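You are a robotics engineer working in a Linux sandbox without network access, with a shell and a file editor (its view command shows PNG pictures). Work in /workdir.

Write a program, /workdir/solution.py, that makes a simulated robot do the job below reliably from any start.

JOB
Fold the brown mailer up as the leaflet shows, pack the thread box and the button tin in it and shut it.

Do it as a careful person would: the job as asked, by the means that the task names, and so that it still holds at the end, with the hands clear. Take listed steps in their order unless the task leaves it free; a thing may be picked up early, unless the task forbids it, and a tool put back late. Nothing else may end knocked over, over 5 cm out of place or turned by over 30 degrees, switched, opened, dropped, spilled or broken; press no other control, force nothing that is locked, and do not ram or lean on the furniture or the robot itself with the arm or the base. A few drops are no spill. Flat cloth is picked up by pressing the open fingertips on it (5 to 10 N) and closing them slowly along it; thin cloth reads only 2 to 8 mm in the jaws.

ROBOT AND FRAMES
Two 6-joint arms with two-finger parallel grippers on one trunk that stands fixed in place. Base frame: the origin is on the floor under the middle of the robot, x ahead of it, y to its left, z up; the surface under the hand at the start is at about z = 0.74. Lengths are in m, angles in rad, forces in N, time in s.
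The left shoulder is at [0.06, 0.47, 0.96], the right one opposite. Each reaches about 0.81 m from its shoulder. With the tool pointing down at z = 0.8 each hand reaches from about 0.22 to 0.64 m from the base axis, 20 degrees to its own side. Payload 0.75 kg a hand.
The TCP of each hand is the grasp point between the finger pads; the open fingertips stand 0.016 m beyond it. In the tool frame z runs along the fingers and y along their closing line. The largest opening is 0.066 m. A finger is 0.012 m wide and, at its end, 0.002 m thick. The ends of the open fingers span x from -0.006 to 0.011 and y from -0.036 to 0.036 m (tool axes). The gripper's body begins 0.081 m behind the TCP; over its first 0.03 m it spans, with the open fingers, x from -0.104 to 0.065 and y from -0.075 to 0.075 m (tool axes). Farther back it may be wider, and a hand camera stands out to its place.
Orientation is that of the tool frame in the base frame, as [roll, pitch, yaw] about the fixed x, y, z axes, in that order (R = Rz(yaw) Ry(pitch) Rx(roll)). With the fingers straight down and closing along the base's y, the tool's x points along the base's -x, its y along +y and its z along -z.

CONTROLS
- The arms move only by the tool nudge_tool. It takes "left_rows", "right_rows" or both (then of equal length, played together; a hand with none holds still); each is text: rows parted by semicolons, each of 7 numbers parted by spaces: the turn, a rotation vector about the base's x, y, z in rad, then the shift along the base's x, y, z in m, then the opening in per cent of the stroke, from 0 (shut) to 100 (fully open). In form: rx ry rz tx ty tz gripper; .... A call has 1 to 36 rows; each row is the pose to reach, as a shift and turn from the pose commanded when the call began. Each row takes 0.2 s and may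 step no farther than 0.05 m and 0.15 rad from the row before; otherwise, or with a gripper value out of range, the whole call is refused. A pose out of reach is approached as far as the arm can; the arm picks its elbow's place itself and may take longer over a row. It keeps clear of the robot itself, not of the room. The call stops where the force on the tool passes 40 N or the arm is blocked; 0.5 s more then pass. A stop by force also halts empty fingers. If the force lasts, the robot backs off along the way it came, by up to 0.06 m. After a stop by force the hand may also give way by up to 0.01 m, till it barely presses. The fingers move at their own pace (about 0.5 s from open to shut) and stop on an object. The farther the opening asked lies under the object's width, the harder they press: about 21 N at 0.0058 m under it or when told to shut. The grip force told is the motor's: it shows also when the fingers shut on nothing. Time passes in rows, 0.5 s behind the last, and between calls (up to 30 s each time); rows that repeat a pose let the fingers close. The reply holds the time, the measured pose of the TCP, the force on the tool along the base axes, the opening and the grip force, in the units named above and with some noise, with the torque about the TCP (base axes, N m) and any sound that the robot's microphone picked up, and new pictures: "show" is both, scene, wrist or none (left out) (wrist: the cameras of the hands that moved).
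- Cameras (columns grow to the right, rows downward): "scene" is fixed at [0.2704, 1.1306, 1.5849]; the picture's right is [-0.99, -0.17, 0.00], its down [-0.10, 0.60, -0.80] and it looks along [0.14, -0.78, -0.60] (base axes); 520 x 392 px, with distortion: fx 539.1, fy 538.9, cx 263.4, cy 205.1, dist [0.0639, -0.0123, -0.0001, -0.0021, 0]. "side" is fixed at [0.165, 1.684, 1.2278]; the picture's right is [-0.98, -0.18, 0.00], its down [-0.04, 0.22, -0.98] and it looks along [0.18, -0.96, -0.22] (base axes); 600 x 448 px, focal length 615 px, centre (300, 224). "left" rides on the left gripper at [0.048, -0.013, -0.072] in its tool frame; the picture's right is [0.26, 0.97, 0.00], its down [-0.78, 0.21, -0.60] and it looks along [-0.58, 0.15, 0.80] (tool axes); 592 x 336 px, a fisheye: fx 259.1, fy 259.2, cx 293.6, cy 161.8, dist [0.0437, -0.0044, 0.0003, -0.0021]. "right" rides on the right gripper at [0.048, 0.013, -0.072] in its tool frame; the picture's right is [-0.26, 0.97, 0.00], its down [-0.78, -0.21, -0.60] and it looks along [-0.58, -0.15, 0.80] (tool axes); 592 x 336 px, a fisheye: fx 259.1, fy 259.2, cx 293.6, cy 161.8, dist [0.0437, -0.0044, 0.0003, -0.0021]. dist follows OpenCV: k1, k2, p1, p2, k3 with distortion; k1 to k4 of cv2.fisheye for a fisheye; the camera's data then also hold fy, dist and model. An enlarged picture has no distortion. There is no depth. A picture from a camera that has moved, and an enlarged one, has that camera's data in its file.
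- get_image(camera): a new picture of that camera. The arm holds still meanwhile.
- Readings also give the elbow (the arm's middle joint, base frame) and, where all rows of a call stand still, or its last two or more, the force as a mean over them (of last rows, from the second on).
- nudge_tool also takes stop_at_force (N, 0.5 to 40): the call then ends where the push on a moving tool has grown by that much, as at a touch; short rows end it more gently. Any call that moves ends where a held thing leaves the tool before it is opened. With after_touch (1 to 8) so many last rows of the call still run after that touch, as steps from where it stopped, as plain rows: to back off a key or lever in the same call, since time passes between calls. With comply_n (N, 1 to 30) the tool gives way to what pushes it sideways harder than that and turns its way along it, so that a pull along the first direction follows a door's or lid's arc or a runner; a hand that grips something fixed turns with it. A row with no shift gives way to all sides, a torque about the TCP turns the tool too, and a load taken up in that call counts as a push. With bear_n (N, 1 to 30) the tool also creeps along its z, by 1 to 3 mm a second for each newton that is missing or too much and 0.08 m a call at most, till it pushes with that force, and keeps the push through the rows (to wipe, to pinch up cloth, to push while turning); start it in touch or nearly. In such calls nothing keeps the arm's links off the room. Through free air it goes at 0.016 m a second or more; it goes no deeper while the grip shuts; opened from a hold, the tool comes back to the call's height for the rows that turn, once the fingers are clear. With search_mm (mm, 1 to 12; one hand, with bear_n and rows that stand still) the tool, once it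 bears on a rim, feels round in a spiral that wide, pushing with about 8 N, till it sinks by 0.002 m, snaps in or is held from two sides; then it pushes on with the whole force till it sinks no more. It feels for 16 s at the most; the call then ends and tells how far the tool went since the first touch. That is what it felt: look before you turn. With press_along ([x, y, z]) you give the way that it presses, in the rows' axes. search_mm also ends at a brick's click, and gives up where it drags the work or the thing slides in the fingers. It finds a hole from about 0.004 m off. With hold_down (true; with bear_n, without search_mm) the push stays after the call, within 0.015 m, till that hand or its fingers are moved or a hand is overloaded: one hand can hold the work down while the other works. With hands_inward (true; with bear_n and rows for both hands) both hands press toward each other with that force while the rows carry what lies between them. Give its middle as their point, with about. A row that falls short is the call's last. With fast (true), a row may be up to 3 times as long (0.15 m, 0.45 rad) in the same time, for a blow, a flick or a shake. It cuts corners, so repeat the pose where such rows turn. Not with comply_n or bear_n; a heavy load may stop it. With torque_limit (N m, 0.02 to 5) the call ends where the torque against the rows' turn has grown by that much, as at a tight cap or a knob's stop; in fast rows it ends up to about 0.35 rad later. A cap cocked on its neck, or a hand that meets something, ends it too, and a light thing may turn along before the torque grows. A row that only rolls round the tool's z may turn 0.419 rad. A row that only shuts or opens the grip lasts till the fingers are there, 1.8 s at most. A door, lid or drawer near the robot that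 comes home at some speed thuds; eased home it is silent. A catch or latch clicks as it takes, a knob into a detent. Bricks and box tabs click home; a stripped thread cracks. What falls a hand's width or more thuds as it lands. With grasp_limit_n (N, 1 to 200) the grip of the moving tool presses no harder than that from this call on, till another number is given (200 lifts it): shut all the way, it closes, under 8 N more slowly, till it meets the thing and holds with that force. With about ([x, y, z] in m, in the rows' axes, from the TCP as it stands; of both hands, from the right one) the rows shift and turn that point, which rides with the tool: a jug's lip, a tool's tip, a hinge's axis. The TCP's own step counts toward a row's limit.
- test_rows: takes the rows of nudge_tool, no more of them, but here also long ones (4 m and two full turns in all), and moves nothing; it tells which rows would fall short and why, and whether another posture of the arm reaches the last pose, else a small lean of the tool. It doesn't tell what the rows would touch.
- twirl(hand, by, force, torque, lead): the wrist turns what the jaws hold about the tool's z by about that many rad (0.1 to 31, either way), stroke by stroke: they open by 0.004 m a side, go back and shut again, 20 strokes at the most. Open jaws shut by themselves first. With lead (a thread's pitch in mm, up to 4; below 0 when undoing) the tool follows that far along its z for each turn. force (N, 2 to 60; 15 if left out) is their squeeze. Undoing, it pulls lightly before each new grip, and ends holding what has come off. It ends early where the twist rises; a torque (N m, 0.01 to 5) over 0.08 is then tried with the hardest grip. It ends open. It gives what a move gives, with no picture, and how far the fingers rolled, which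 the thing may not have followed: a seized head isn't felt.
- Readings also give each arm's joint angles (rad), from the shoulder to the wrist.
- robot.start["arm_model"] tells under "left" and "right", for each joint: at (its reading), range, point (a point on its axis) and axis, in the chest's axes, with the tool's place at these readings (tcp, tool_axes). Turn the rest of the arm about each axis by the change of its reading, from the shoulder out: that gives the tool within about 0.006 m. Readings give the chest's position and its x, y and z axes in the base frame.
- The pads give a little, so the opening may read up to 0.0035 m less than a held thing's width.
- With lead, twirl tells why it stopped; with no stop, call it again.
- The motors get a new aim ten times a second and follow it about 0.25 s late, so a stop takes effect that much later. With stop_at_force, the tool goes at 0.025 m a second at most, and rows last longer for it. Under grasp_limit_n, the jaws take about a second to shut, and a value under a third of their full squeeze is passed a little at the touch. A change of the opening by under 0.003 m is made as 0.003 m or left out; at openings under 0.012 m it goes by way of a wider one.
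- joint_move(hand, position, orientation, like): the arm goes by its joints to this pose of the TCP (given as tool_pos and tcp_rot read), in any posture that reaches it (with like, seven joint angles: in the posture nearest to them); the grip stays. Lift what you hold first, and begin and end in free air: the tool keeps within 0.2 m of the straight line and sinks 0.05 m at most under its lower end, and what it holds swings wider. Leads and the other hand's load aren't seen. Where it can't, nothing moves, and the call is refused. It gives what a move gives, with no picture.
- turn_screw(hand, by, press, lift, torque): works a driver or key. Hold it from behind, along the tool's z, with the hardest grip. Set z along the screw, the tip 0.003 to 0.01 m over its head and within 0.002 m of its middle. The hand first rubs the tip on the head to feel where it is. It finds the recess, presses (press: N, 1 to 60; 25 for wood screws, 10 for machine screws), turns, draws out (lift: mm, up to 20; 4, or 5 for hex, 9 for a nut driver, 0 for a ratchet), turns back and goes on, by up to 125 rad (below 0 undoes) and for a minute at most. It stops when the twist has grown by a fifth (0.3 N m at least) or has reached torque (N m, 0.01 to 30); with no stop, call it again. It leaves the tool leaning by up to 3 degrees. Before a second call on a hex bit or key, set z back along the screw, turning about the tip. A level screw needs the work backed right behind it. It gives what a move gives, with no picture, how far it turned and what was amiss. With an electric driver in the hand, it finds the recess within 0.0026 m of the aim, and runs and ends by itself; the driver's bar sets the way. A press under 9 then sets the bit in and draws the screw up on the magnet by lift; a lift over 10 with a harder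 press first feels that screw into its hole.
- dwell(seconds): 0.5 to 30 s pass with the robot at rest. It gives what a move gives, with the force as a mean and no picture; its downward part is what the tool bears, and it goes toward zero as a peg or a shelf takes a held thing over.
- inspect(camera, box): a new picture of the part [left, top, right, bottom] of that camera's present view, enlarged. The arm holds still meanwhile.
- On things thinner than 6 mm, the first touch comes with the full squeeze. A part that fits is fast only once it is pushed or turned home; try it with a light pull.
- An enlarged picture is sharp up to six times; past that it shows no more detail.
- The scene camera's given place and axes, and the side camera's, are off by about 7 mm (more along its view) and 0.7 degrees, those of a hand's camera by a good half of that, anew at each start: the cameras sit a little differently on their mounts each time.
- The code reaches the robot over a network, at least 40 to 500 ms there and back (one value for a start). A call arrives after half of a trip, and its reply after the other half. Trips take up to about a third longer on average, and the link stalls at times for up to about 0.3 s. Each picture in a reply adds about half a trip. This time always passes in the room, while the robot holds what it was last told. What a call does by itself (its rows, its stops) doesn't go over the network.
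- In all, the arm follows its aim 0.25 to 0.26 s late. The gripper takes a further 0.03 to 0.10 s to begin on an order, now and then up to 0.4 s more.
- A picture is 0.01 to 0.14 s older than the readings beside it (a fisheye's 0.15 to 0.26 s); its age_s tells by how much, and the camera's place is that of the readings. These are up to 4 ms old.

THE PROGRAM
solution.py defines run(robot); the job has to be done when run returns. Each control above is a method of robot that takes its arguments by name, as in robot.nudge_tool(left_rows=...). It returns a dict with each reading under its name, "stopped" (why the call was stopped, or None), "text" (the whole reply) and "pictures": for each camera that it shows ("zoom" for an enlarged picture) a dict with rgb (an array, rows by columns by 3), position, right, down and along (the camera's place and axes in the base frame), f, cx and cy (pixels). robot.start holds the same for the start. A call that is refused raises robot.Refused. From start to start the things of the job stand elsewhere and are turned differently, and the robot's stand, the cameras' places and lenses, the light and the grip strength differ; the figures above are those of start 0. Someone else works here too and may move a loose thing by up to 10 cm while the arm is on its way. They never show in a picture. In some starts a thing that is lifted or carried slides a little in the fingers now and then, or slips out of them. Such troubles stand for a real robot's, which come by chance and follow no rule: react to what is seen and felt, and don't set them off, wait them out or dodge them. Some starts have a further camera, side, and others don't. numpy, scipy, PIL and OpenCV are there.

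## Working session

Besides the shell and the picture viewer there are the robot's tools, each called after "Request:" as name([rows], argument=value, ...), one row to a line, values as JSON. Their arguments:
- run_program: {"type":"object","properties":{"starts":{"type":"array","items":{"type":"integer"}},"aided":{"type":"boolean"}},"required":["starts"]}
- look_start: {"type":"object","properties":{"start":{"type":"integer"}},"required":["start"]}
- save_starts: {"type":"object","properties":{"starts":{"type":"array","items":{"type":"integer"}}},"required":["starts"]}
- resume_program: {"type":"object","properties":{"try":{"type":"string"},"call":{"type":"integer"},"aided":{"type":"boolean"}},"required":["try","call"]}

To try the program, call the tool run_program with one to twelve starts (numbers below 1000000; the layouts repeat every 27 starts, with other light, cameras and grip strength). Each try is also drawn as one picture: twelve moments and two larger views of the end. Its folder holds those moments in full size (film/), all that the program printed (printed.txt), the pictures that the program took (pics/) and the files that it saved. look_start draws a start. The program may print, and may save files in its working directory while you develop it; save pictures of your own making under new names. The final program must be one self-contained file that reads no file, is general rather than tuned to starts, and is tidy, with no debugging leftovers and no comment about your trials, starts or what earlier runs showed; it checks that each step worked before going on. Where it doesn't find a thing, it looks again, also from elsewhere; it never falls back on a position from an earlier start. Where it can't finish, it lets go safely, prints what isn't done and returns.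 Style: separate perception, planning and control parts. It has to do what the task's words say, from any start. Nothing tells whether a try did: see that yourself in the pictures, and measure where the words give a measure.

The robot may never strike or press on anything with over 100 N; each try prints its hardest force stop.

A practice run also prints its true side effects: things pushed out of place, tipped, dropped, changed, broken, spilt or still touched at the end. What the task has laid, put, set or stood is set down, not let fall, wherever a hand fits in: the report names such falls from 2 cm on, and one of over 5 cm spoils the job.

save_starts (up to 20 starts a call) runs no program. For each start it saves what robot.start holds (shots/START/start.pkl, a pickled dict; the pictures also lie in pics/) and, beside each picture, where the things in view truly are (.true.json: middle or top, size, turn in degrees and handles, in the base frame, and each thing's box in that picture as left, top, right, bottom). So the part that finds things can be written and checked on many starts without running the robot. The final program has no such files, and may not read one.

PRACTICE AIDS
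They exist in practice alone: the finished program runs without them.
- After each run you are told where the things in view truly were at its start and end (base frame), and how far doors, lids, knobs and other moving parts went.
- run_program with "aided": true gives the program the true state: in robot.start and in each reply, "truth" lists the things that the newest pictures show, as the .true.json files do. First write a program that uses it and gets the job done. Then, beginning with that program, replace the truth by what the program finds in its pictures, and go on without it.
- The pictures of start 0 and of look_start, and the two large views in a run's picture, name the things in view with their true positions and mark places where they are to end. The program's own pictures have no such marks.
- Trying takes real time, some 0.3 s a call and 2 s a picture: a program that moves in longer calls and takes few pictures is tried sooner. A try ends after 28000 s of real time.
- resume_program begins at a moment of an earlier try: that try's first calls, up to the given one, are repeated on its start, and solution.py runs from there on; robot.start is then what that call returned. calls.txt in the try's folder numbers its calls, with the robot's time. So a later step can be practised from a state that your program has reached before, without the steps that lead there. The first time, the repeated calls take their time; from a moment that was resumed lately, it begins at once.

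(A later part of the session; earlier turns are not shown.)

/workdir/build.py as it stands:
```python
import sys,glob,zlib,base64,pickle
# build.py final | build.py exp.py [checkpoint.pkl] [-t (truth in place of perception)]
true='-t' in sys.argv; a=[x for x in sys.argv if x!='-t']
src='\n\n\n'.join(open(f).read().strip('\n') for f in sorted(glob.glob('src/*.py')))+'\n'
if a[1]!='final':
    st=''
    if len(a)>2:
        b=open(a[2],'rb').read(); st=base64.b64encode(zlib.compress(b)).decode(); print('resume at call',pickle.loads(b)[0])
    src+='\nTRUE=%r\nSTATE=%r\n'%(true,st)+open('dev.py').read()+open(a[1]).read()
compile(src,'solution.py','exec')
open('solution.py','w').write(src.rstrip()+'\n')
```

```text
truly, at the end (base frame, m): brown mailer middle [0.349, 0.077, 0.741], turned -88.0 degrees; thread box middle [0.351, 0.127, 0.752], turned -4.0 degrees; brown mailer inside top [0.353, 0.077, 0.743], turned -88.0 degrees; button tin middle [0.353, 0.055, 0.751], turned -118.0 degrees; brown mailer left wall top middle [0.346, 0.162, 0.801], turned to 84.8 degrees (shut 90.0, open 0.0); brown mailer left outer wall middle [0.346, 0.166, 0.771], turned to 89.5 degrees (shut 90.0, open 0.0); brown mailer left lid wing middle [0.347, 0.155, 0.777], turned to 89.0 degrees (shut 90.0, open 0.0); brown mailer left inner wall middle [0.346, 0.159, 0.772], turned to 94.4 degrees (shut 90.0, open 0.0); brown mailer left back ear middle [0.374, 0.163, 0.769], turned to 89.5 degrees (shut 90.0, open 0.0); brown mailer left front ear middle [0.316, 0.161, 0.77], turned to 89.4 degrees (shut 90.0, open 0.0); goods tray middle [0.427, -0.175, 0.746], turned -131.0 degrees; brown mailer lid middle [0.349, 0.077, 0.798], turned to 91.4 degrees (shut 90.0, open 0.0); brown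 mailer back wall middle [0.4, 0.079, 0.771], turned to 91.3 degrees (shut 90.0, open 0.0); brown mailer front wall middle [0.297, 0.075, 0.771], turned to 89.2 degrees (shut 90.0, open 0.0); brown mailer tuck flap middle [0.3, 0.075, 0.77], turned to 88.2 degrees (shut 90.0, open 0.0); brown mailer right wall top middle [0.352, -0.008, 0.801], turned to 86.5 degrees (shut 90.0, open 0.0)
truly, parts that move: brown mailer front wall turns from 90 (shut) to 0 (open) degrees: 0 at the start, 0 to 143.8 on the way, 89.2 at the end; brown mailer left outer wall turns from 90 (shut) to 0 (open) degrees: -0 at the start, -0 to 90.4 on the way, 89.5 at the end; brown mailer left front ear turns from 90 (shut) to 0 (open) degrees: -0 at the start, -15.6 to 159.6 on the way, 89.4 at the end; brown mailer back wall turns from 90 (shut) to 0 (open) degrees: -0 at the start, -0 to 149.9 on the way, 91.3 at the end; brown mailer left wall top turns from 90 (shut) to 0 (open) degrees: -0 at the start, -0 to 98.2 on the way, 84.8 at the end; brown mailer right inner wall turns from 90 (shut) to 0 (open) degrees: -0 at the start, -0 to 111.9 on the way, 92.7 at the end; brown mailer left back ear turns from 90 (shut) to 0 (open) degrees: 0 at the start, -34.1 to 155.5 on the way, 89.5 at the end; brown mailer right front ear turns from 90 (shut) to 0 (open) degrees: -0 at the start, -15.6 to 142.3 on the way, 89.4 at the end
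step 20 DONE

start 557: the program ran to its end; ended at 1125 s after 538 calls; force stops 0; side effects: none; picture: runs/088_start557/film.png
truly, at the start (base frame, m): brown mailer middle [0.356, -0.011, 0.741], turned -81.0 degrees; thread box middle [0.467, -0.276, 0.753], turned 23.0 degrees; brown mailer inside top [0.36, -0.011, 0.743], turned -81.0 degrees; button tin middle [0.506, -0.351, 0.752], turned 37.0 degrees; brown mailer front wall middle [0.276, -0.024, 0.741], turned to 0.0 degrees (shut 90.0, open 0.0); brown mailer back wall middle [0.436, 0.001, 0.741], turned to -0.0 degrees (shut 90.0, open 0.0); brown mailer left outer wall middle [0.338, 0.105, 0.741], turned to -0.0 degrees (shut 90.0, open 0.0); brown mailer right outer wall middle [0.374, -0.128, 0.741], turned to -0.0 degrees (shut 90.0, open 0.0); brown mailer left front ear middle [0.261, 0.083, 0.741], turned to -0.0 degrees (shut 90.0, open 0.0); brown mailer left back ear middle [0.419, 0.107, 0.741], turned to 0.0 degrees (shut 90.0, open 0.0); brown mailer right front ear middle [0.294, -0.13, 0.741], turned to -0.0 degrees (shut 90.0, open 0.0); brown mailer right back ear middle [0.451, -0.105, 0.741], turned to 0.0 degrees (shut 90.0, open 0.0); brown mailer left wall top middle [0.333, 0.138, 0.741], turned to -0.0 degrees (shut 90.0, open 0.0); brown mailer right wall top middle [0.379, -0.16, 0.741], turned to -0.0 degrees (shut 90.0, open 0.0); brown mailer lid middle [0.515, 0.013, 0.741], turned to -0.0 degrees (shut 90.0, open 0.0); brown mailer left inner wall middle [0.328, 0.169, 0.741], turned to -0.0 degrees (shut 90.0, open 0.0)
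truly, at the end (base frame, m): brown mailer middle [0.348, 0.095, 0.741], turned -90.0 degrees; thread box middle [0.349, 0.144, 0.752], turned 172.0 degrees; brown mailer inside top [0.352, 0.095, 0.743], turned -90.0 degrees; button tin middle [0.351, 0.068, 0.751], turned 43.0 degrees; brown mailer left wall top middle [0.348, 0.18, 0.801], turned to 86.5 degrees (shut 90.0, open 0.0); brown mailer left outer wall middle [0.348, 0.183, 0.771], turned to 89.5 degrees (shut 90.0, open 0.0); brown mailer left lid wing middle [0.349, 0.172, 0.777], turned to 89.0 degrees (shut 90.0, open 0.0); brown mailer left inner wall middle [0.348, 0.176, 0.772], turned to 92.8 degrees (shut 90.0, open 0.0); brown mailer left front ear middle [0.319, 0.18, 0.77], turned to 89.4 degrees (shut 90.0, open 0.0); brown mailer left back ear middle [0.376, 0.18, 0.769], turned to 89.5 degrees (shut 90.0, open 0.0); goods tray middle [0.485, -0.311, 0.746], turned 27.0 degrees; brown mailer lid middle [0.348, 0.095, 0.798], turned to 91.4 degrees (shut 90.0, open 0.0); brown mailer front wall middle [0.296, 0.095, 0.771], turned to 89.1 degrees (shut 90.0, open 0.0); brown mailer tuck flap middle [0.299, 0.095, 0.77], turned to 88.2 degrees (shut 90.0, open 0.0); brown mailer back wall middle [0.398, 0.095, 0.771], turned to 91.3 degrees (shut 90.0, open 0.0); brown mailer right wall top middle [0.347, 0.01, 0.801], turned to 88.5 degrees (shut 90.0, open 0.0)
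truly, parts that move: brown mailer front wall turns from 90 (shut) to 0 (open) degrees: 0 at the start, 0 to 146.5 on the way, 89.1 at the end; brown mailer back wall turns from 90 (shut) to 0 (open) degrees: -0 at the start, -0 to 149 on the way, 91.3 at the end; brown mailer left outer wall turns from 90 (shut) to 0 (open) degrees: -0 at the start, -0 to 90.5 on the way, 89.5 at the end; brown mailer right outer wall turns from 90 (shut) to 0 (open) degrees: -0 at the start, -0 to 90.4 on the way, 89.5 at the end; brown mailer left front ear turns from 90 (shut) to 0 (open) degrees: -0 at the start, -22.9 to 168.4 on the way, 89.4 at the end; brown mailer left back ear turns from 90 (shut) to 0 (open) degrees: 0 at the start, -30.5 to 159.4 on the way, 89.5 at the end; brown mailer right front ear turns from 90 (shut) to 0 (open) degrees: -0 at the start, -22.9 to 148.8 on the way, 89.4 at the end; brown mailer right back ear turns from 90 (shut) to 0 (open) degrees: 0 at the start, -30.5 to 157 on the way, 89.5 at the end
step 20 DONE

start 562: the program ran to its end; ended at 1015 s after 495 calls; force stops 0; side effects: none; picture: runs/088_start562/film.png
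truly, at the start (base frame, m): brown mailer middle [0.286, 0.148, 0.741], turned -94.0 degrees; thread box middle [0.415, -0.281, 0.753], turned 105.0 degrees; brown mailer inside top [0.29, 0.147, 0.743], turned -94.0 degrees; button tin middle [0.495, -0.253, 0.752], turned 119.0 degrees; brown mailer back wall middle [0.367, 0.143, 0.741], turned to -0.0 degrees (shut 90.0, open 0.0); brown mailer right back ear middle [0.359, 0.036, 0.741], turned to 0.0 degrees (shut 90.0, open 0.0); brown mailer right outer wall middle [0.279, 0.03, 0.741], turned to -0.0 degrees (shut 90.0, open 0.0); goods tray middle [0.453, -0.268, 0.746], turned 109.0 degrees; brown mailer lid middle [0.446, 0.138, 0.741], turned to -0.0 degrees (shut 90.0, open 0.0); brown mailer right lid wing middle [0.44, 0.039, 0.741], turned to 0.0 degrees (shut 90.0, open 0.0); brown mailer right wall top middle [0.277, -0.003, 0.741], turned to -0.0 degrees (shut 90.0, open 0.0); brown mailer front wall middle [0.205, 0.153, 0.741], turned to -0.0 degrees (shut 90.0, open 0.0); brown mailer right inner wall middle [0.275, -0.035, 0.741], turned to -0.0 degrees (shut 90.0, open 0.0); brown mailer right front ear middle [0.2, 0.045, 0.741], turned to -0.0 degrees (shut 90.0, open 0.0); brown mailer left back ear middle [0.372, 0.25, 0.741], turned to 0.0 degrees (shut 90.0, open 0.0); brown mailer left outer wall middle [0.293, 0.266, 0.741], turned to -0.0 degrees (shut 90.0, open 0.0)
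truly, at the end (base frame, m): brown mailer middle [0.348, 0.079, 0.741], turned -88.0 degrees; thread box middle [0.351, 0.119, 0.752], turned -17.0 degrees; brown mailer inside top [0.352, 0.079, 0.743], turned -88.0 degrees; button tin middle [0.348, 0.053, 0.751], turned 122.0 degrees; brown mailer left wall top middle [0.345, 0.164, 0.8], turned to 91.1 degrees (shut 90.0, open 0.0); brown mailer left outer wall middle [0.345, 0.167, 0.771], turned to 89.5 degrees (shut 90.0, open 0.0); brown mailer left lid wing middle [0.346, 0.156, 0.777], turned to 89.0 degrees (shut 90.0, open 0.0); brown mailer left inner wall middle [0.345, 0.16, 0.772], turned to 88.2 degrees (shut 90.0, open 0.0); brown mailer left back ear middle [0.374, 0.165, 0.769], turned to 89.5 degrees (shut 90.0, open 0.0); brown mailer left front ear middle [0.316, 0.163, 0.77], turned to 89.4 degrees (shut 90.0, open 0.0); goods tray middle [0.453, -0.268, 0.746], turned 109.0 degrees; brown mailer lid middle [0.348, 0.079, 0.798], turned to 91.4 degrees (shut 90.0, open 0.0); brown mailer back wall middle [0.398, 0.08, 0.771], turned to 91.3 degrees (shut 90.0, open 0.0); brown mailer front wall middle [0.296, 0.077, 0.771], turned to 89.1 degrees (shut 90.0, open 0.0); brown mailer tuck flap middle [0.299, 0.077, 0.77], turned to 88.2 degrees (shut 90.0, open 0.0); brown mailer right wall top middle [0.35, -0.007, 0.801], turned to 86.7 degrees (shut 90.0, open 0.0)
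truly, parts that move: brown mailer back wall turns from 90 (shut) to 0 (open) degrees: -0 at the start, -0 to 149.9 on the way, 91.3 at the end; brown mailer right back ear turns from 90 (shut) to 0 (open) degrees: 0 at the start, -34.3 to 158.3 on the way, 89.5 at the end; brown mailer right outer wall turns from 90 (shut) to 0 (open) degrees: -0 at the start, -0 to 90.5 on the way, 89.5 at the end; brown mailer lid turns from 90 (shut) to 0 (open) degrees: -0 at the start, -2.3 to 91.4 on the way, 91.4 at the end; brown mailer right lid wing turns from 90 (shut) to 0 (open) degrees: 0 at the start, -10.1 to 151.2 on the way, 89.6 at the end; brown mailer right wall top turns from 90 (shut) to 0 (open) degrees: -0 at the start, -0 to 98 on the way, 86.7 at the end; brown mailer front wall turns from 90 (shut) to 0 (open) degrees: -0 at the start, -0 to 146.3 on the way, 89.1 at the end; brown mailer right inner wall turns from 90 (shut) to 0 (open) degrees: -0 at the start, -0 to 112 on the way, 92.6 at the end
step 20 DONE

start 563: the program ran to its end; ended at 1062 s after 511 calls; force stops 0; side effects: none; picture: runs/088_start563/film.png
truly, at the start (base frame, m): brown mailer middle [0.25, 0.172, 0.741], turned -102.0 degrees; thread box middle [0.335, -0.087, 0.753], turned 9.0 degrees; brown mailer inside top [0.254, 0.171, 0.743], turned -102.0 degrees; button tin middle [0.354, -0.17, 0.752], turned 23.0 degrees; goods tray middle [0.344, -0.126, 0.746], turned 13.0 degrees; brown mailer left lid wing middle [0.428, 0.235, 0.741], turned to 0.0 degrees (shut 90.0, open 0.0); brown mailer right lid wing middle [0.387, 0.042, 0.741], turned to 0.0 degrees (shut 90.0, open 0.0); brown mailer left back ear middle [0.351, 0.26, 0.741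], turned to 0.0 degrees (shut 90.0, open 0.0); brown mailer right back ear middle [0.306, 0.05, 0.741], turned to 0.0 degrees (shut 90.0, open 0.0); brown mailer right inner wall middle [0.212, -0.007, 0.741], turned to -0.0 degrees (shut 90.0, open 0.0); brown mailer right wall top middle [0.219, 0.024, 0.741], turned to -0.0 degrees (shut 90.0, open 0.0); brown mailer right outer wall middle [0.226, 0.056, 0.741], turned to -0.0 degrees (shut 90.0, open 0.0); brown mailer left wall top middle [0.282, 0.319, 0.741], turned to -0.0 degrees (shut 90.0, open 0.0); brown mailer left inner wall middle [0.288, 0.351, 0.741], turned to -0.0 degrees (shut 90.0, open 0.0); brown mailer left outer wall middle [0.275, 0.287, 0.741], turned to -0.0 degrees (shut 90.0, open 0.0); brown mailer lid middle [0.407, 0.138, 0.741], turned to -0.0 degrees (shut 90.0, open 0.0)
truly, at the end (base frame, m): brown mailer middle [0.346, 0.095, 0.741], turned -89.0 degrees; thread box middle [0.35, 0.143, 0.752], turned -7.0 degrees; brown mailer inside top [0.35, 0.095, 0.743], turned -89.0 degrees; button tin middle [0.351, 0.073, 0.751], turned 20.0 degrees; brown mailer left wall top middle [0.345, 0.18, 0.8], turned to 94.1 degrees (shut 90.0, open 0.0); brown mailer left outer wall middle [0.344, 0.184, 0.771], turned to 89.6 degrees (shut 90.0, open 0.0); brown mailer left lid wing middle [0.346, 0.172, 0.777], turned to 89.0 degrees (shut 90.0, open 0.0); brown mailer left inner wall middle [0.345, 0.176, 0.771], turned to 85.2 degrees (shut 90.0, open 0.0); brown mailer left front ear middle [0.315, 0.179, 0.77], turned to 89.4 degrees (shut 90.0, open 0.0); brown mailer left back ear middle [0.373, 0.181, 0.769], turned to 89.5 degrees (shut 90.0, open 0.0); brown mailer lid middle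 [0.347, 0.095, 0.798], turned to 91.4 degrees (shut 90.0, open 0.0); goods tray middle [0.344, -0.126, 0.746], turned 13.0 degrees; yellow t-shirt middle [0.583, -0.401, 0.772], its own corners (two of the hem, then the upper outer ends) [[0.504, -0.405, 0.741], [0.576, -0.397, 0.741], [0.632, -0.499, 0.741], [0.528, -0.324, 0.741]], the middle of its top edge [0.667, -0.423, 0.745], 21% lying open; brown mailer back wall middle [0.397, 0.096, 0.771], turned to 91.3 degrees (shut 90.0, open 0.0); brown mailer front wall middle [0.294, 0.094, 0.771], turned to 89.1 degrees (shut 90.0, open 0.0); brown mailer tuck flap middle [0.297, 0.094, 0.77], turned to 88.2 degrees (shut 90.0, open 0.0)
truly, parts that move: brown mailer left lid wing turns from 90 (shut) to 0 (open) degrees: 0 at the start, -0.7 to 150 on the way, 89 at the end; brown mailer right lid wing turns from 90 (shut) to 0 (open) degrees: 0 at the start, -10 to 153.7 on the way, 91 at the end; brown mailer left back ear turns from 90 (shut) to 0 (open) degrees: 0 at the start, -36.8 to 157.2 on the way, 89.5 at the end; brown mailer right back ear turns from 90 (shut) to 0 (open) degrees: 0 at the start, -36.8 to 153 on the way, 89.5 at the end; brown mailer right inner wall turns from 90 (shut) to 0 (open) degrees: -0 at the start, -0 to 109.8 on the way, 87.5 at the end; brown mailer right wall top turns from 90 (shut) to 0 (open) degrees: -0 at the start, -0 to 98.3 on the way, 91.8 at the end; brown mailer right outer wall turns from 90 (shut) to 0 (open) degrees: -0 at the start, -0 to 90.4 on the way, 89.5 at the end; brown mailer left wall top turns from 90 (shut) to 0 (open) degrees: -0 at the start, -0 to 98.2 on the way, 94.1 at the end
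step 20 DONE

start 564: the program ran to its end; ended at 913 s after 478 calls; force stops 0; side effects: none; picture: runs/088_start564/film.png
truly, at the start (base frame, m): brown mailer middle [0.353, 0.152, 0.741], turned -71.0 degrees; thread box middle [0.495, -0.186, 0.753], turned -163.0 degrees; brown mailer inside top [0.357, 0.153, 0.743], turned -71.0 degrees; button tin middle [0.464, -0.107, 0.752], turned -149.0 degrees; brown mailer right inner wall middle [0.414, -0.021, 0.741], turned to -0.0 degrees (shut 90.0, open 0.0); brown mailer left back ear middle [0.392, 0.279, 0.741], turned to 0.0 degrees (shut 90.0, open 0.0); brown mailer left outer wall middle [0.314, 0.263, 0.741], turned to -0.0 degrees (shut 90.0, open 0.0); brown mailer back wall middle [0.429, 0.179, 0.741], turned to -0.0 degrees (shut 90.0, open 0.0); goods tray middle [0.48, -0.149, 0.746], turned -159.0 degrees; brown mailer left wall top middle [0.303, 0.294, 0.741], turned to -0.0 degrees (shut 90.0, open 0.0); brown mailer right wall top middle [0.403, 0.009, 0.741], turned to -0.0 degrees (shut 90.0, open 0.0); brown mailer right front ear middle [0.314, 0.024, 0.741], turned to -0.0 degrees (shut 90.0, open 0.0); brown mailer left front ear middle [0.242, 0.226, 0.741], turned to -0.0 degrees (shut 90.0, open 0.0); brown mailer front wall middle [0.277, 0.125, 0.741], turned to 0.0 degrees (shut 90.0, open 0.0); brown mailer left inner wall middle [0.292, 0.324, 0.741], turned to -0.0 degrees (shut 90.0, open 0.0); brown mailer right outer wall middle [0.392, 0.04, 0.741], turned to -0.0 degrees (shut 90.0, open 0.0)
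truly, at the end (base frame, m): brown mailer middle [0.357, 0.088, 0.741], turned -89.0 degrees; thread box middle [0.361, 0.133, 0.752], turned 170.0 degrees; brown mailer inside top [0.361, 0.088, 0.743], turned -89.0 degrees; button tin middle [0.362, 0.068, 0.751], turned 154.0 degrees; brown mailer left wall top middle [0.355, 0.173, 0.801], turned to 87.4 degrees (shut 90.0, open 0.0); brown mailer left outer wall middle [0.355, 0.176, 0.771], turned to 89.5 degrees (shut 90.0, open 0.0); brown mailer left lid wing middle [0.356, 0.165, 0.777], turned to 89.0 degrees (shut 90.0, open 0.0); brown mailer left inner wall middle [0.355, 0.169, 0.772], turned to 91.9 degrees (shut 90.0, open 0.0); brown mailer left front ear middle [0.326, 0.172, 0.77], turned to 89.4 degrees (shut 90.0, open 0.0); brown mailer left back ear middle [0.383, 0.174, 0.769], turned to 89.5 degrees (shut 90.0, open 0.0); brown mailer lid middle [0.357, 0.088, 0.798], turned to 91.4 degrees (shut 90.0, open 0.0); brown mailer back wall middle [0.408, 0.089, 0.771], turned to 91.3 degrees (shut 90.0, open 0.0); brown mailer front wall middle [0.305, 0.087, 0.771], turned to 89.1 degrees (shut 90.0, open 0.0); brown mailer tuck flap middle [0.308, 0.087, 0.77], turned to 88.2 degrees (shut 90.0, open 0.0); goods tray middle [0.481, -0.149, 0.746], turned -159.0 degrees; brown mailer right wall top middle [0.359, 0.003, 0.801], turned to 89.4 degrees (shut 90.0, open 0.0)
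truly, parts that move: brown mailer right inner wall turns from 90 (shut) to 0 (open) degrees: -0 at the start, -0 to 111.8 on the way, 89.9 at the end; brown mailer left back ear turns from 90 (shut) to 0 (open) degrees: 0 at the start, -37.6 to 158 on the way, 89.5 at the end; brown mailer left outer wall turns from 90 (shut) to 0 (open) degrees: -0 at the start, -0 to 90.5 on the way, 89.5 at the end; brown mailer back wall turns from 90 (shut) to 0 (open) degrees: -0 at the start, -0 to 150.8 on the way, 91.3 at the end; brown mailer left wall top turns from 90 (shut) to 0 (open) degrees: -0 at the start, -0 to 98.2 on the way, 87.4 at the end; brown mailer right wall top turns from 90 (shut) to 0 (open) degrees: -0 at the start, -0 to 97.7 on the way, 89.4 at the end; brown mailer right front ear turns from 90 (shut) to 0 (open) degrees: -0 at the start, -17.9 to 142.7 on the way, 89.4 at the end; brown mailer left front ear turns from 90 (shut) to 0 (open) degrees: -0 at the start, -17.9 to 161.1 on the way, 89.4 at the end
step 20 DONE

start 565: the program ran to its end; ended at 1058 s after 488 calls; force stops 0; side effects: none; picture: runs/088_start565/film.png
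truly, at the start (base frame, m): brown mailer middle [0.31, 0.174, 0.741], turned -84.0 degrees; thread box middle [0.39, -0.185, 0.753], turned -107.0 degrees; brown mailer inside top [0.314, 0.175, 0.743], turned -84.0 degrees; button tin middle [0.307, -0.165, 0.752], turned -93.0 degrees; brown mailer back wall middle [0.391, 0.183, 0.741], turned to -0.0 degrees (shut 90.0, open 0.0); brown mailer left back ear middle [0.378, 0.289, 0.741], turned to 0.0 degrees (shut 90.0, open 0.0); brown mailer left outer wall middle [0.298, 0.292, 0.741], turned to -0.0 degrees (shut 90.0, open 0.0); brown mailer lid middle [0.47, 0.191, 0.741], turned to -0.0 degrees (shut 90.0, open 0.0); brown mailer left lid wing middle [0.46, 0.289, 0.741], turned to 0.0 degrees (shut 90.0, open 0.0); brown mailer left wall top middle [0.295, 0.324, 0.741], turned to -0.0 degrees (shut 90.0, open 0.0); brown mailer front wall middle [0.23, 0.166, 0.741], turned to 0.0 degrees (shut 90.0, open 0.0); brown mailer right back ear middle [0.4, 0.076, 0.741], turned to 0.0 degrees (shut 90.0, open 0.0); brown mailer left front ear middle [0.22, 0.273, 0.741], turned to -0.0 degrees (shut 90.0, open 0.0); brown mailer left inner wall middle [0.291, 0.356, 0.741], turned to -0.0 degrees (shut 90.0, open 0.0); brown mailer right outer wall middle [0.322, 0.057, 0.741], turned to -0.0 degrees (shut 90.0, open 0.0); brown mailer right lid wing middle [0.48, 0.093, 0.741], turned to 0.0 degrees (shut 90.0, open 0.0)
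truly, at the end (base frame, m): brown mailer middle [0.346, 0.083, 0.741], turned -86.0 degrees; thread box middle [0.348, 0.131, 0.752], turned 176.0 degrees; brown mailer inside top [0.35, 0.083, 0.743], turned -86.0 degrees; button tin middle [0.349, 0.055, 0.751], turned 172.0 degrees; brown mailer left wall top middle [0.339, 0.168, 0.8], turned to 93.7 degrees (shut 90.0, open 0.0); brown mailer left outer wall middle [0.339, 0.171, 0.771], turned to 89.5 degrees (shut 90.0, open 0.0); brown mailer left lid wing middle [0.341, 0.16, 0.777], turned to 89.0 degrees (shut 90.0, open 0.0); brown mailer left back ear middle [0.368, 0.17, 0.769], turned to 89.5 degrees (shut 90.0, open 0.0); brown mailer left inner wall middle [0.34, 0.164, 0.771], turned to 85.6 degrees (shut 90.0, open 0.0); brown mailer left front ear middle [0.31, 0.165, 0.77], turned to 89.4 degrees (shut 90.0, open 0.0); goods tray middle [0.351, -0.176, 0.746], turned -103.0 degrees; brown mailer lid middle [0.346, 0.083, 0.798], turned to 91.4 degrees (shut 90.0, open 0.0); brown mailer back wall middle [0.397, 0.087, 0.771], turned to 91.3 degrees (shut 90.0, open 0.0); brown mailer tuck flap middle [0.297, 0.079, 0.77], turned to 88.2 degrees (shut 90.0, open 0.0); brown mailer front wall middle [0.294, 0.079, 0.771], turned to 89.1 degrees (shut 90.0, open 0.0); yellow t-shirt middle [0.633, -0.401, 0.772], its own corners (two of the hem, then the upper outer ends) [[0.554, -0.405, 0.741], [0.626, -0.397, 0.741], [0.682, -0.499, 0.741], [0.578, -0.324, 0.741]], the middle of its top edge [0.717, -0.423, 0.745], 21% lying open
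truly, parts that move: brown mailer back wall turns from 90 (shut) to 0 (open) degrees: -0 at the start, -0 to 149.4 on the way, 91.3 at the end; brown mailer left back ear turns from 90 (shut) to 0 (open) degrees: 0 at the start, -32.4 to 155.4 on the way, 89.5 at the end; brown mailer left outer wall turns from 90 (shut) to 0 (open) degrees: -0 at the start, -0 to 90.5 on the way, 89.5 at the end; brown mailer lid turns from 90 (shut) to 0 (open) degrees: -0 at the start, -2.2 to 91.4 on the way, 91.4 at the end; brown mailer left lid wing turns from 90 (shut) to 0 (open) degrees: 0 at the start, -0.2 to 149 on the way, 89 at the end; brown mailer left wall top turns from 90 (shut) to 0 (open) degrees: -0 at the start, -0 to 98.2 on the way, 93.7 at the end; brown mailer front wall turns from 90 (shut) to 0 (open) degrees: 0 at the start, 0 to 147.7 on the way, 89.1 at the end; brown mailer right back ear turns from 90 (shut) to 0 (open) degrees: 0 at the start, -32.4 to 154.5 on the way, 89.5 at the end
step 20 DONE

start 566: the program ran to its end; ended at 989 s after 496 calls; force stops 0; side effects: none; picture: runs/088_start566/film.png
truly, at the start (base frame, m): brown mailer middle [0.393, 0.046, 0.741], turned -72.0 degrees; thread box middle [0.39, -0.247, 0.753], turned 54.0 degrees; brown mailer inside top [0.397, 0.048, 0.743], turned -72.0 degrees; button tin middle [0.462, -0.292, 0.752], turned 68.0 degrees; goods tray middle [0.424, -0.268, 0.746], turned 58.0 degrees; brown mailer right inner wall middle [0.45, -0.127, 0.741], turned to -0.0 degrees (shut 90.0, open 0.0); brown mailer right wall top middle [0.44, -0.097, 0.741], turned to -0.0 degrees (shut 90.0, open 0.0); brown mailer right front ear middle [0.351, -0.08, 0.741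], turned to -0.0 degrees (shut 90.0, open 0.0); brown mailer front wall middle [0.317, 0.021, 0.741], turned to 0.0 degrees (shut 90.0, open 0.0); brown mailer right outer wall middle [0.43, -0.066, 0.741], turned to -0.0 degrees (shut 90.0, open 0.0); brown mailer left front ear middle [0.285, 0.124, 0.741], turned to -0.0 degrees (shut 90.0, open 0.0); brown mailer left outer wall middle [0.357, 0.159, 0.741], turned to -0.0 degrees (shut 90.0, open 0.0); brown mailer left wall top middle [0.347, 0.19, 0.741], turned to -0.0 degrees (shut 90.0, open 0.0); brown mailer right back ear middle [0.502, -0.031, 0.741], turned to 0.0 degrees (shut 90.0, open 0.0); brown mailer left inner wall middle [0.337, 0.22, 0.741], turned to -0.0 degrees (shut 90.0, open 0.0); brown mailer back wall middle [0.471, 0.071, 0.741], turned to -0.0 degrees (shut 90.0, open 0.0)
truly, at the end (base frame, m): brown mailer middle [0.354, 0.082, 0.741], turned -88.0 degrees; thread box middle [0.358, 0.127, 0.752], turned -7.0 degrees; brown mailer inside top [0.358, 0.082, 0.743], turned -88.0 degrees; button tin middle [0.361, 0.059, 0.751], turned 71.0 degrees; brown mailer left wall top middle [0.35, 0.167, 0.8], turned to 94.0 degrees (shut 90.0, open 0.0); goods tray middle [0.424, -0.268, 0.746], turned 58.0 degrees; brown mailer left outer wall middle [0.35, 0.171, 0.771], turned to 89.6 degrees (shut 90.0, open 0.0); brown mailer left lid wing middle [0.352, 0.159, 0.777], turned to 89.0 degrees (shut 90.0, open 0.0); brown mailer left front ear middle [0.321, 0.166, 0.77], turned to 89.4 degrees (shut 90.0, open 0.0); brown mailer left inner wall middle [0.351, 0.163, 0.771], turned to 85.3 degrees (shut 90.0, open 0.0); brown mailer left back ear middle [0.379, 0.168, 0.769], turned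 to 89.5 degrees (shut 90.0, open 0.0); brown mailer lid middle [0.354, 0.082, 0.798], turned to 91.3 degrees (shut 90.0, open 0.0); brown mailer front wall middle [0.302, 0.08, 0.771], turned to 89.1 degrees (shut 90.0, open 0.0); brown mailer tuck flap middle [0.305, 0.08, 0.77], turned to 88.2 degrees (shut 90.0, open 0.0); brown mailer back wall middle [0.404, 0.084, 0.771], turned to 91.3 degrees (shut 90.0, open 0.0); brown mailer right wall top middle [0.357, -0.003, 0.801], turned to 89.0 degrees (shut 90.0, open 0.0)
truly, parts that move: brown mailer right inner wall turns from 90 (shut) to 0 (open) degrees: -0 at the start, -0 to 110.1 on the way, 90.3 at the end; brown mailer right wall top turns from 90 (shut) to 0 (open) degrees: -0 at the start, -0.1 to 98 on the way, 89 at the end; brown mailer right front ear turns from 90 (shut) to 0 (open) degrees: -0 at the start, -10.4 to 144.4 on the way, 89.4 at the end; brown mailer front wall turns from 90 (shut) to 0 (open) degrees: 0 at the start, 0 to 141 on the way, 89.1 at the end; brown mailer right outer wall turns from 90 (shut) to 0 (open) degrees: -0 at the start, -0.1 to 90.4 on the way, 89.5 at the end; brown mailer left front ear turns from 90 (shut) to 0 (open) degrees: -0 at the start, -9.3 to 161.6 on the way, 89.4 at the end; brown mailer left outer wall turns from 90 (shut) to 0 (open) degrees: -0 at the start, -0 to 90.5 on the way, 89.6 at the end; brown mailer left wall top turns from 90 (shut) to 0 (open) degrees: -0 at the start, -0.1 to 98.2 on the way, 94 at the end
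step 20 DONE
```

```bash
cd /workdir && ls runs | tail -20 && grep RECOVER runs/088*/say.txt | head -30; cp -r src src_bak15b; python3 build.py final; wc solution.py; python3 lint.py
```

```text
087_start333
087_start334
087_start337
087_start339
087_start340
087_start341
087_start343
087_start345
088_start544
088_start547
088_start548
088_start550
088_start552
088_start553
088_start557
088_start562
088_start563
088_start564
088_start565
088_start566
runs/088_start544/say.txt: RECOVER[390] the fingers missed the button tin pack:2038 fetch:2027 pick_up:1680
runs/088_start544/say.txt: RECOVER[432] the button tin slipped from the fingers pack:2040 put_in:1703 check_grip:1701
runs/088_start547/say.txt: RECOVER[397] the fingers missed the button tin pack:2038 fetch:2027 pick_up:1680
runs/088_start550/say.txt: RECOVER[55] stopped in row 3 (left hand): the force on the tool passed its limit at 43 N (the readings prepare:1960 bring:1947 g:2267 drag:1436 move_together:1284 give_up:1239
runs/088_start562/say.txt: RECOVER[224] it did not hold
  2148  12359 103947 solution.py
unused [('run', 2135), ('hold_flat', 1372), ('hold_floor', 1375), ('hold_front', 1378), ('hold_side', 1383), ('hold_ear', 1388)]
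triple blank []
```

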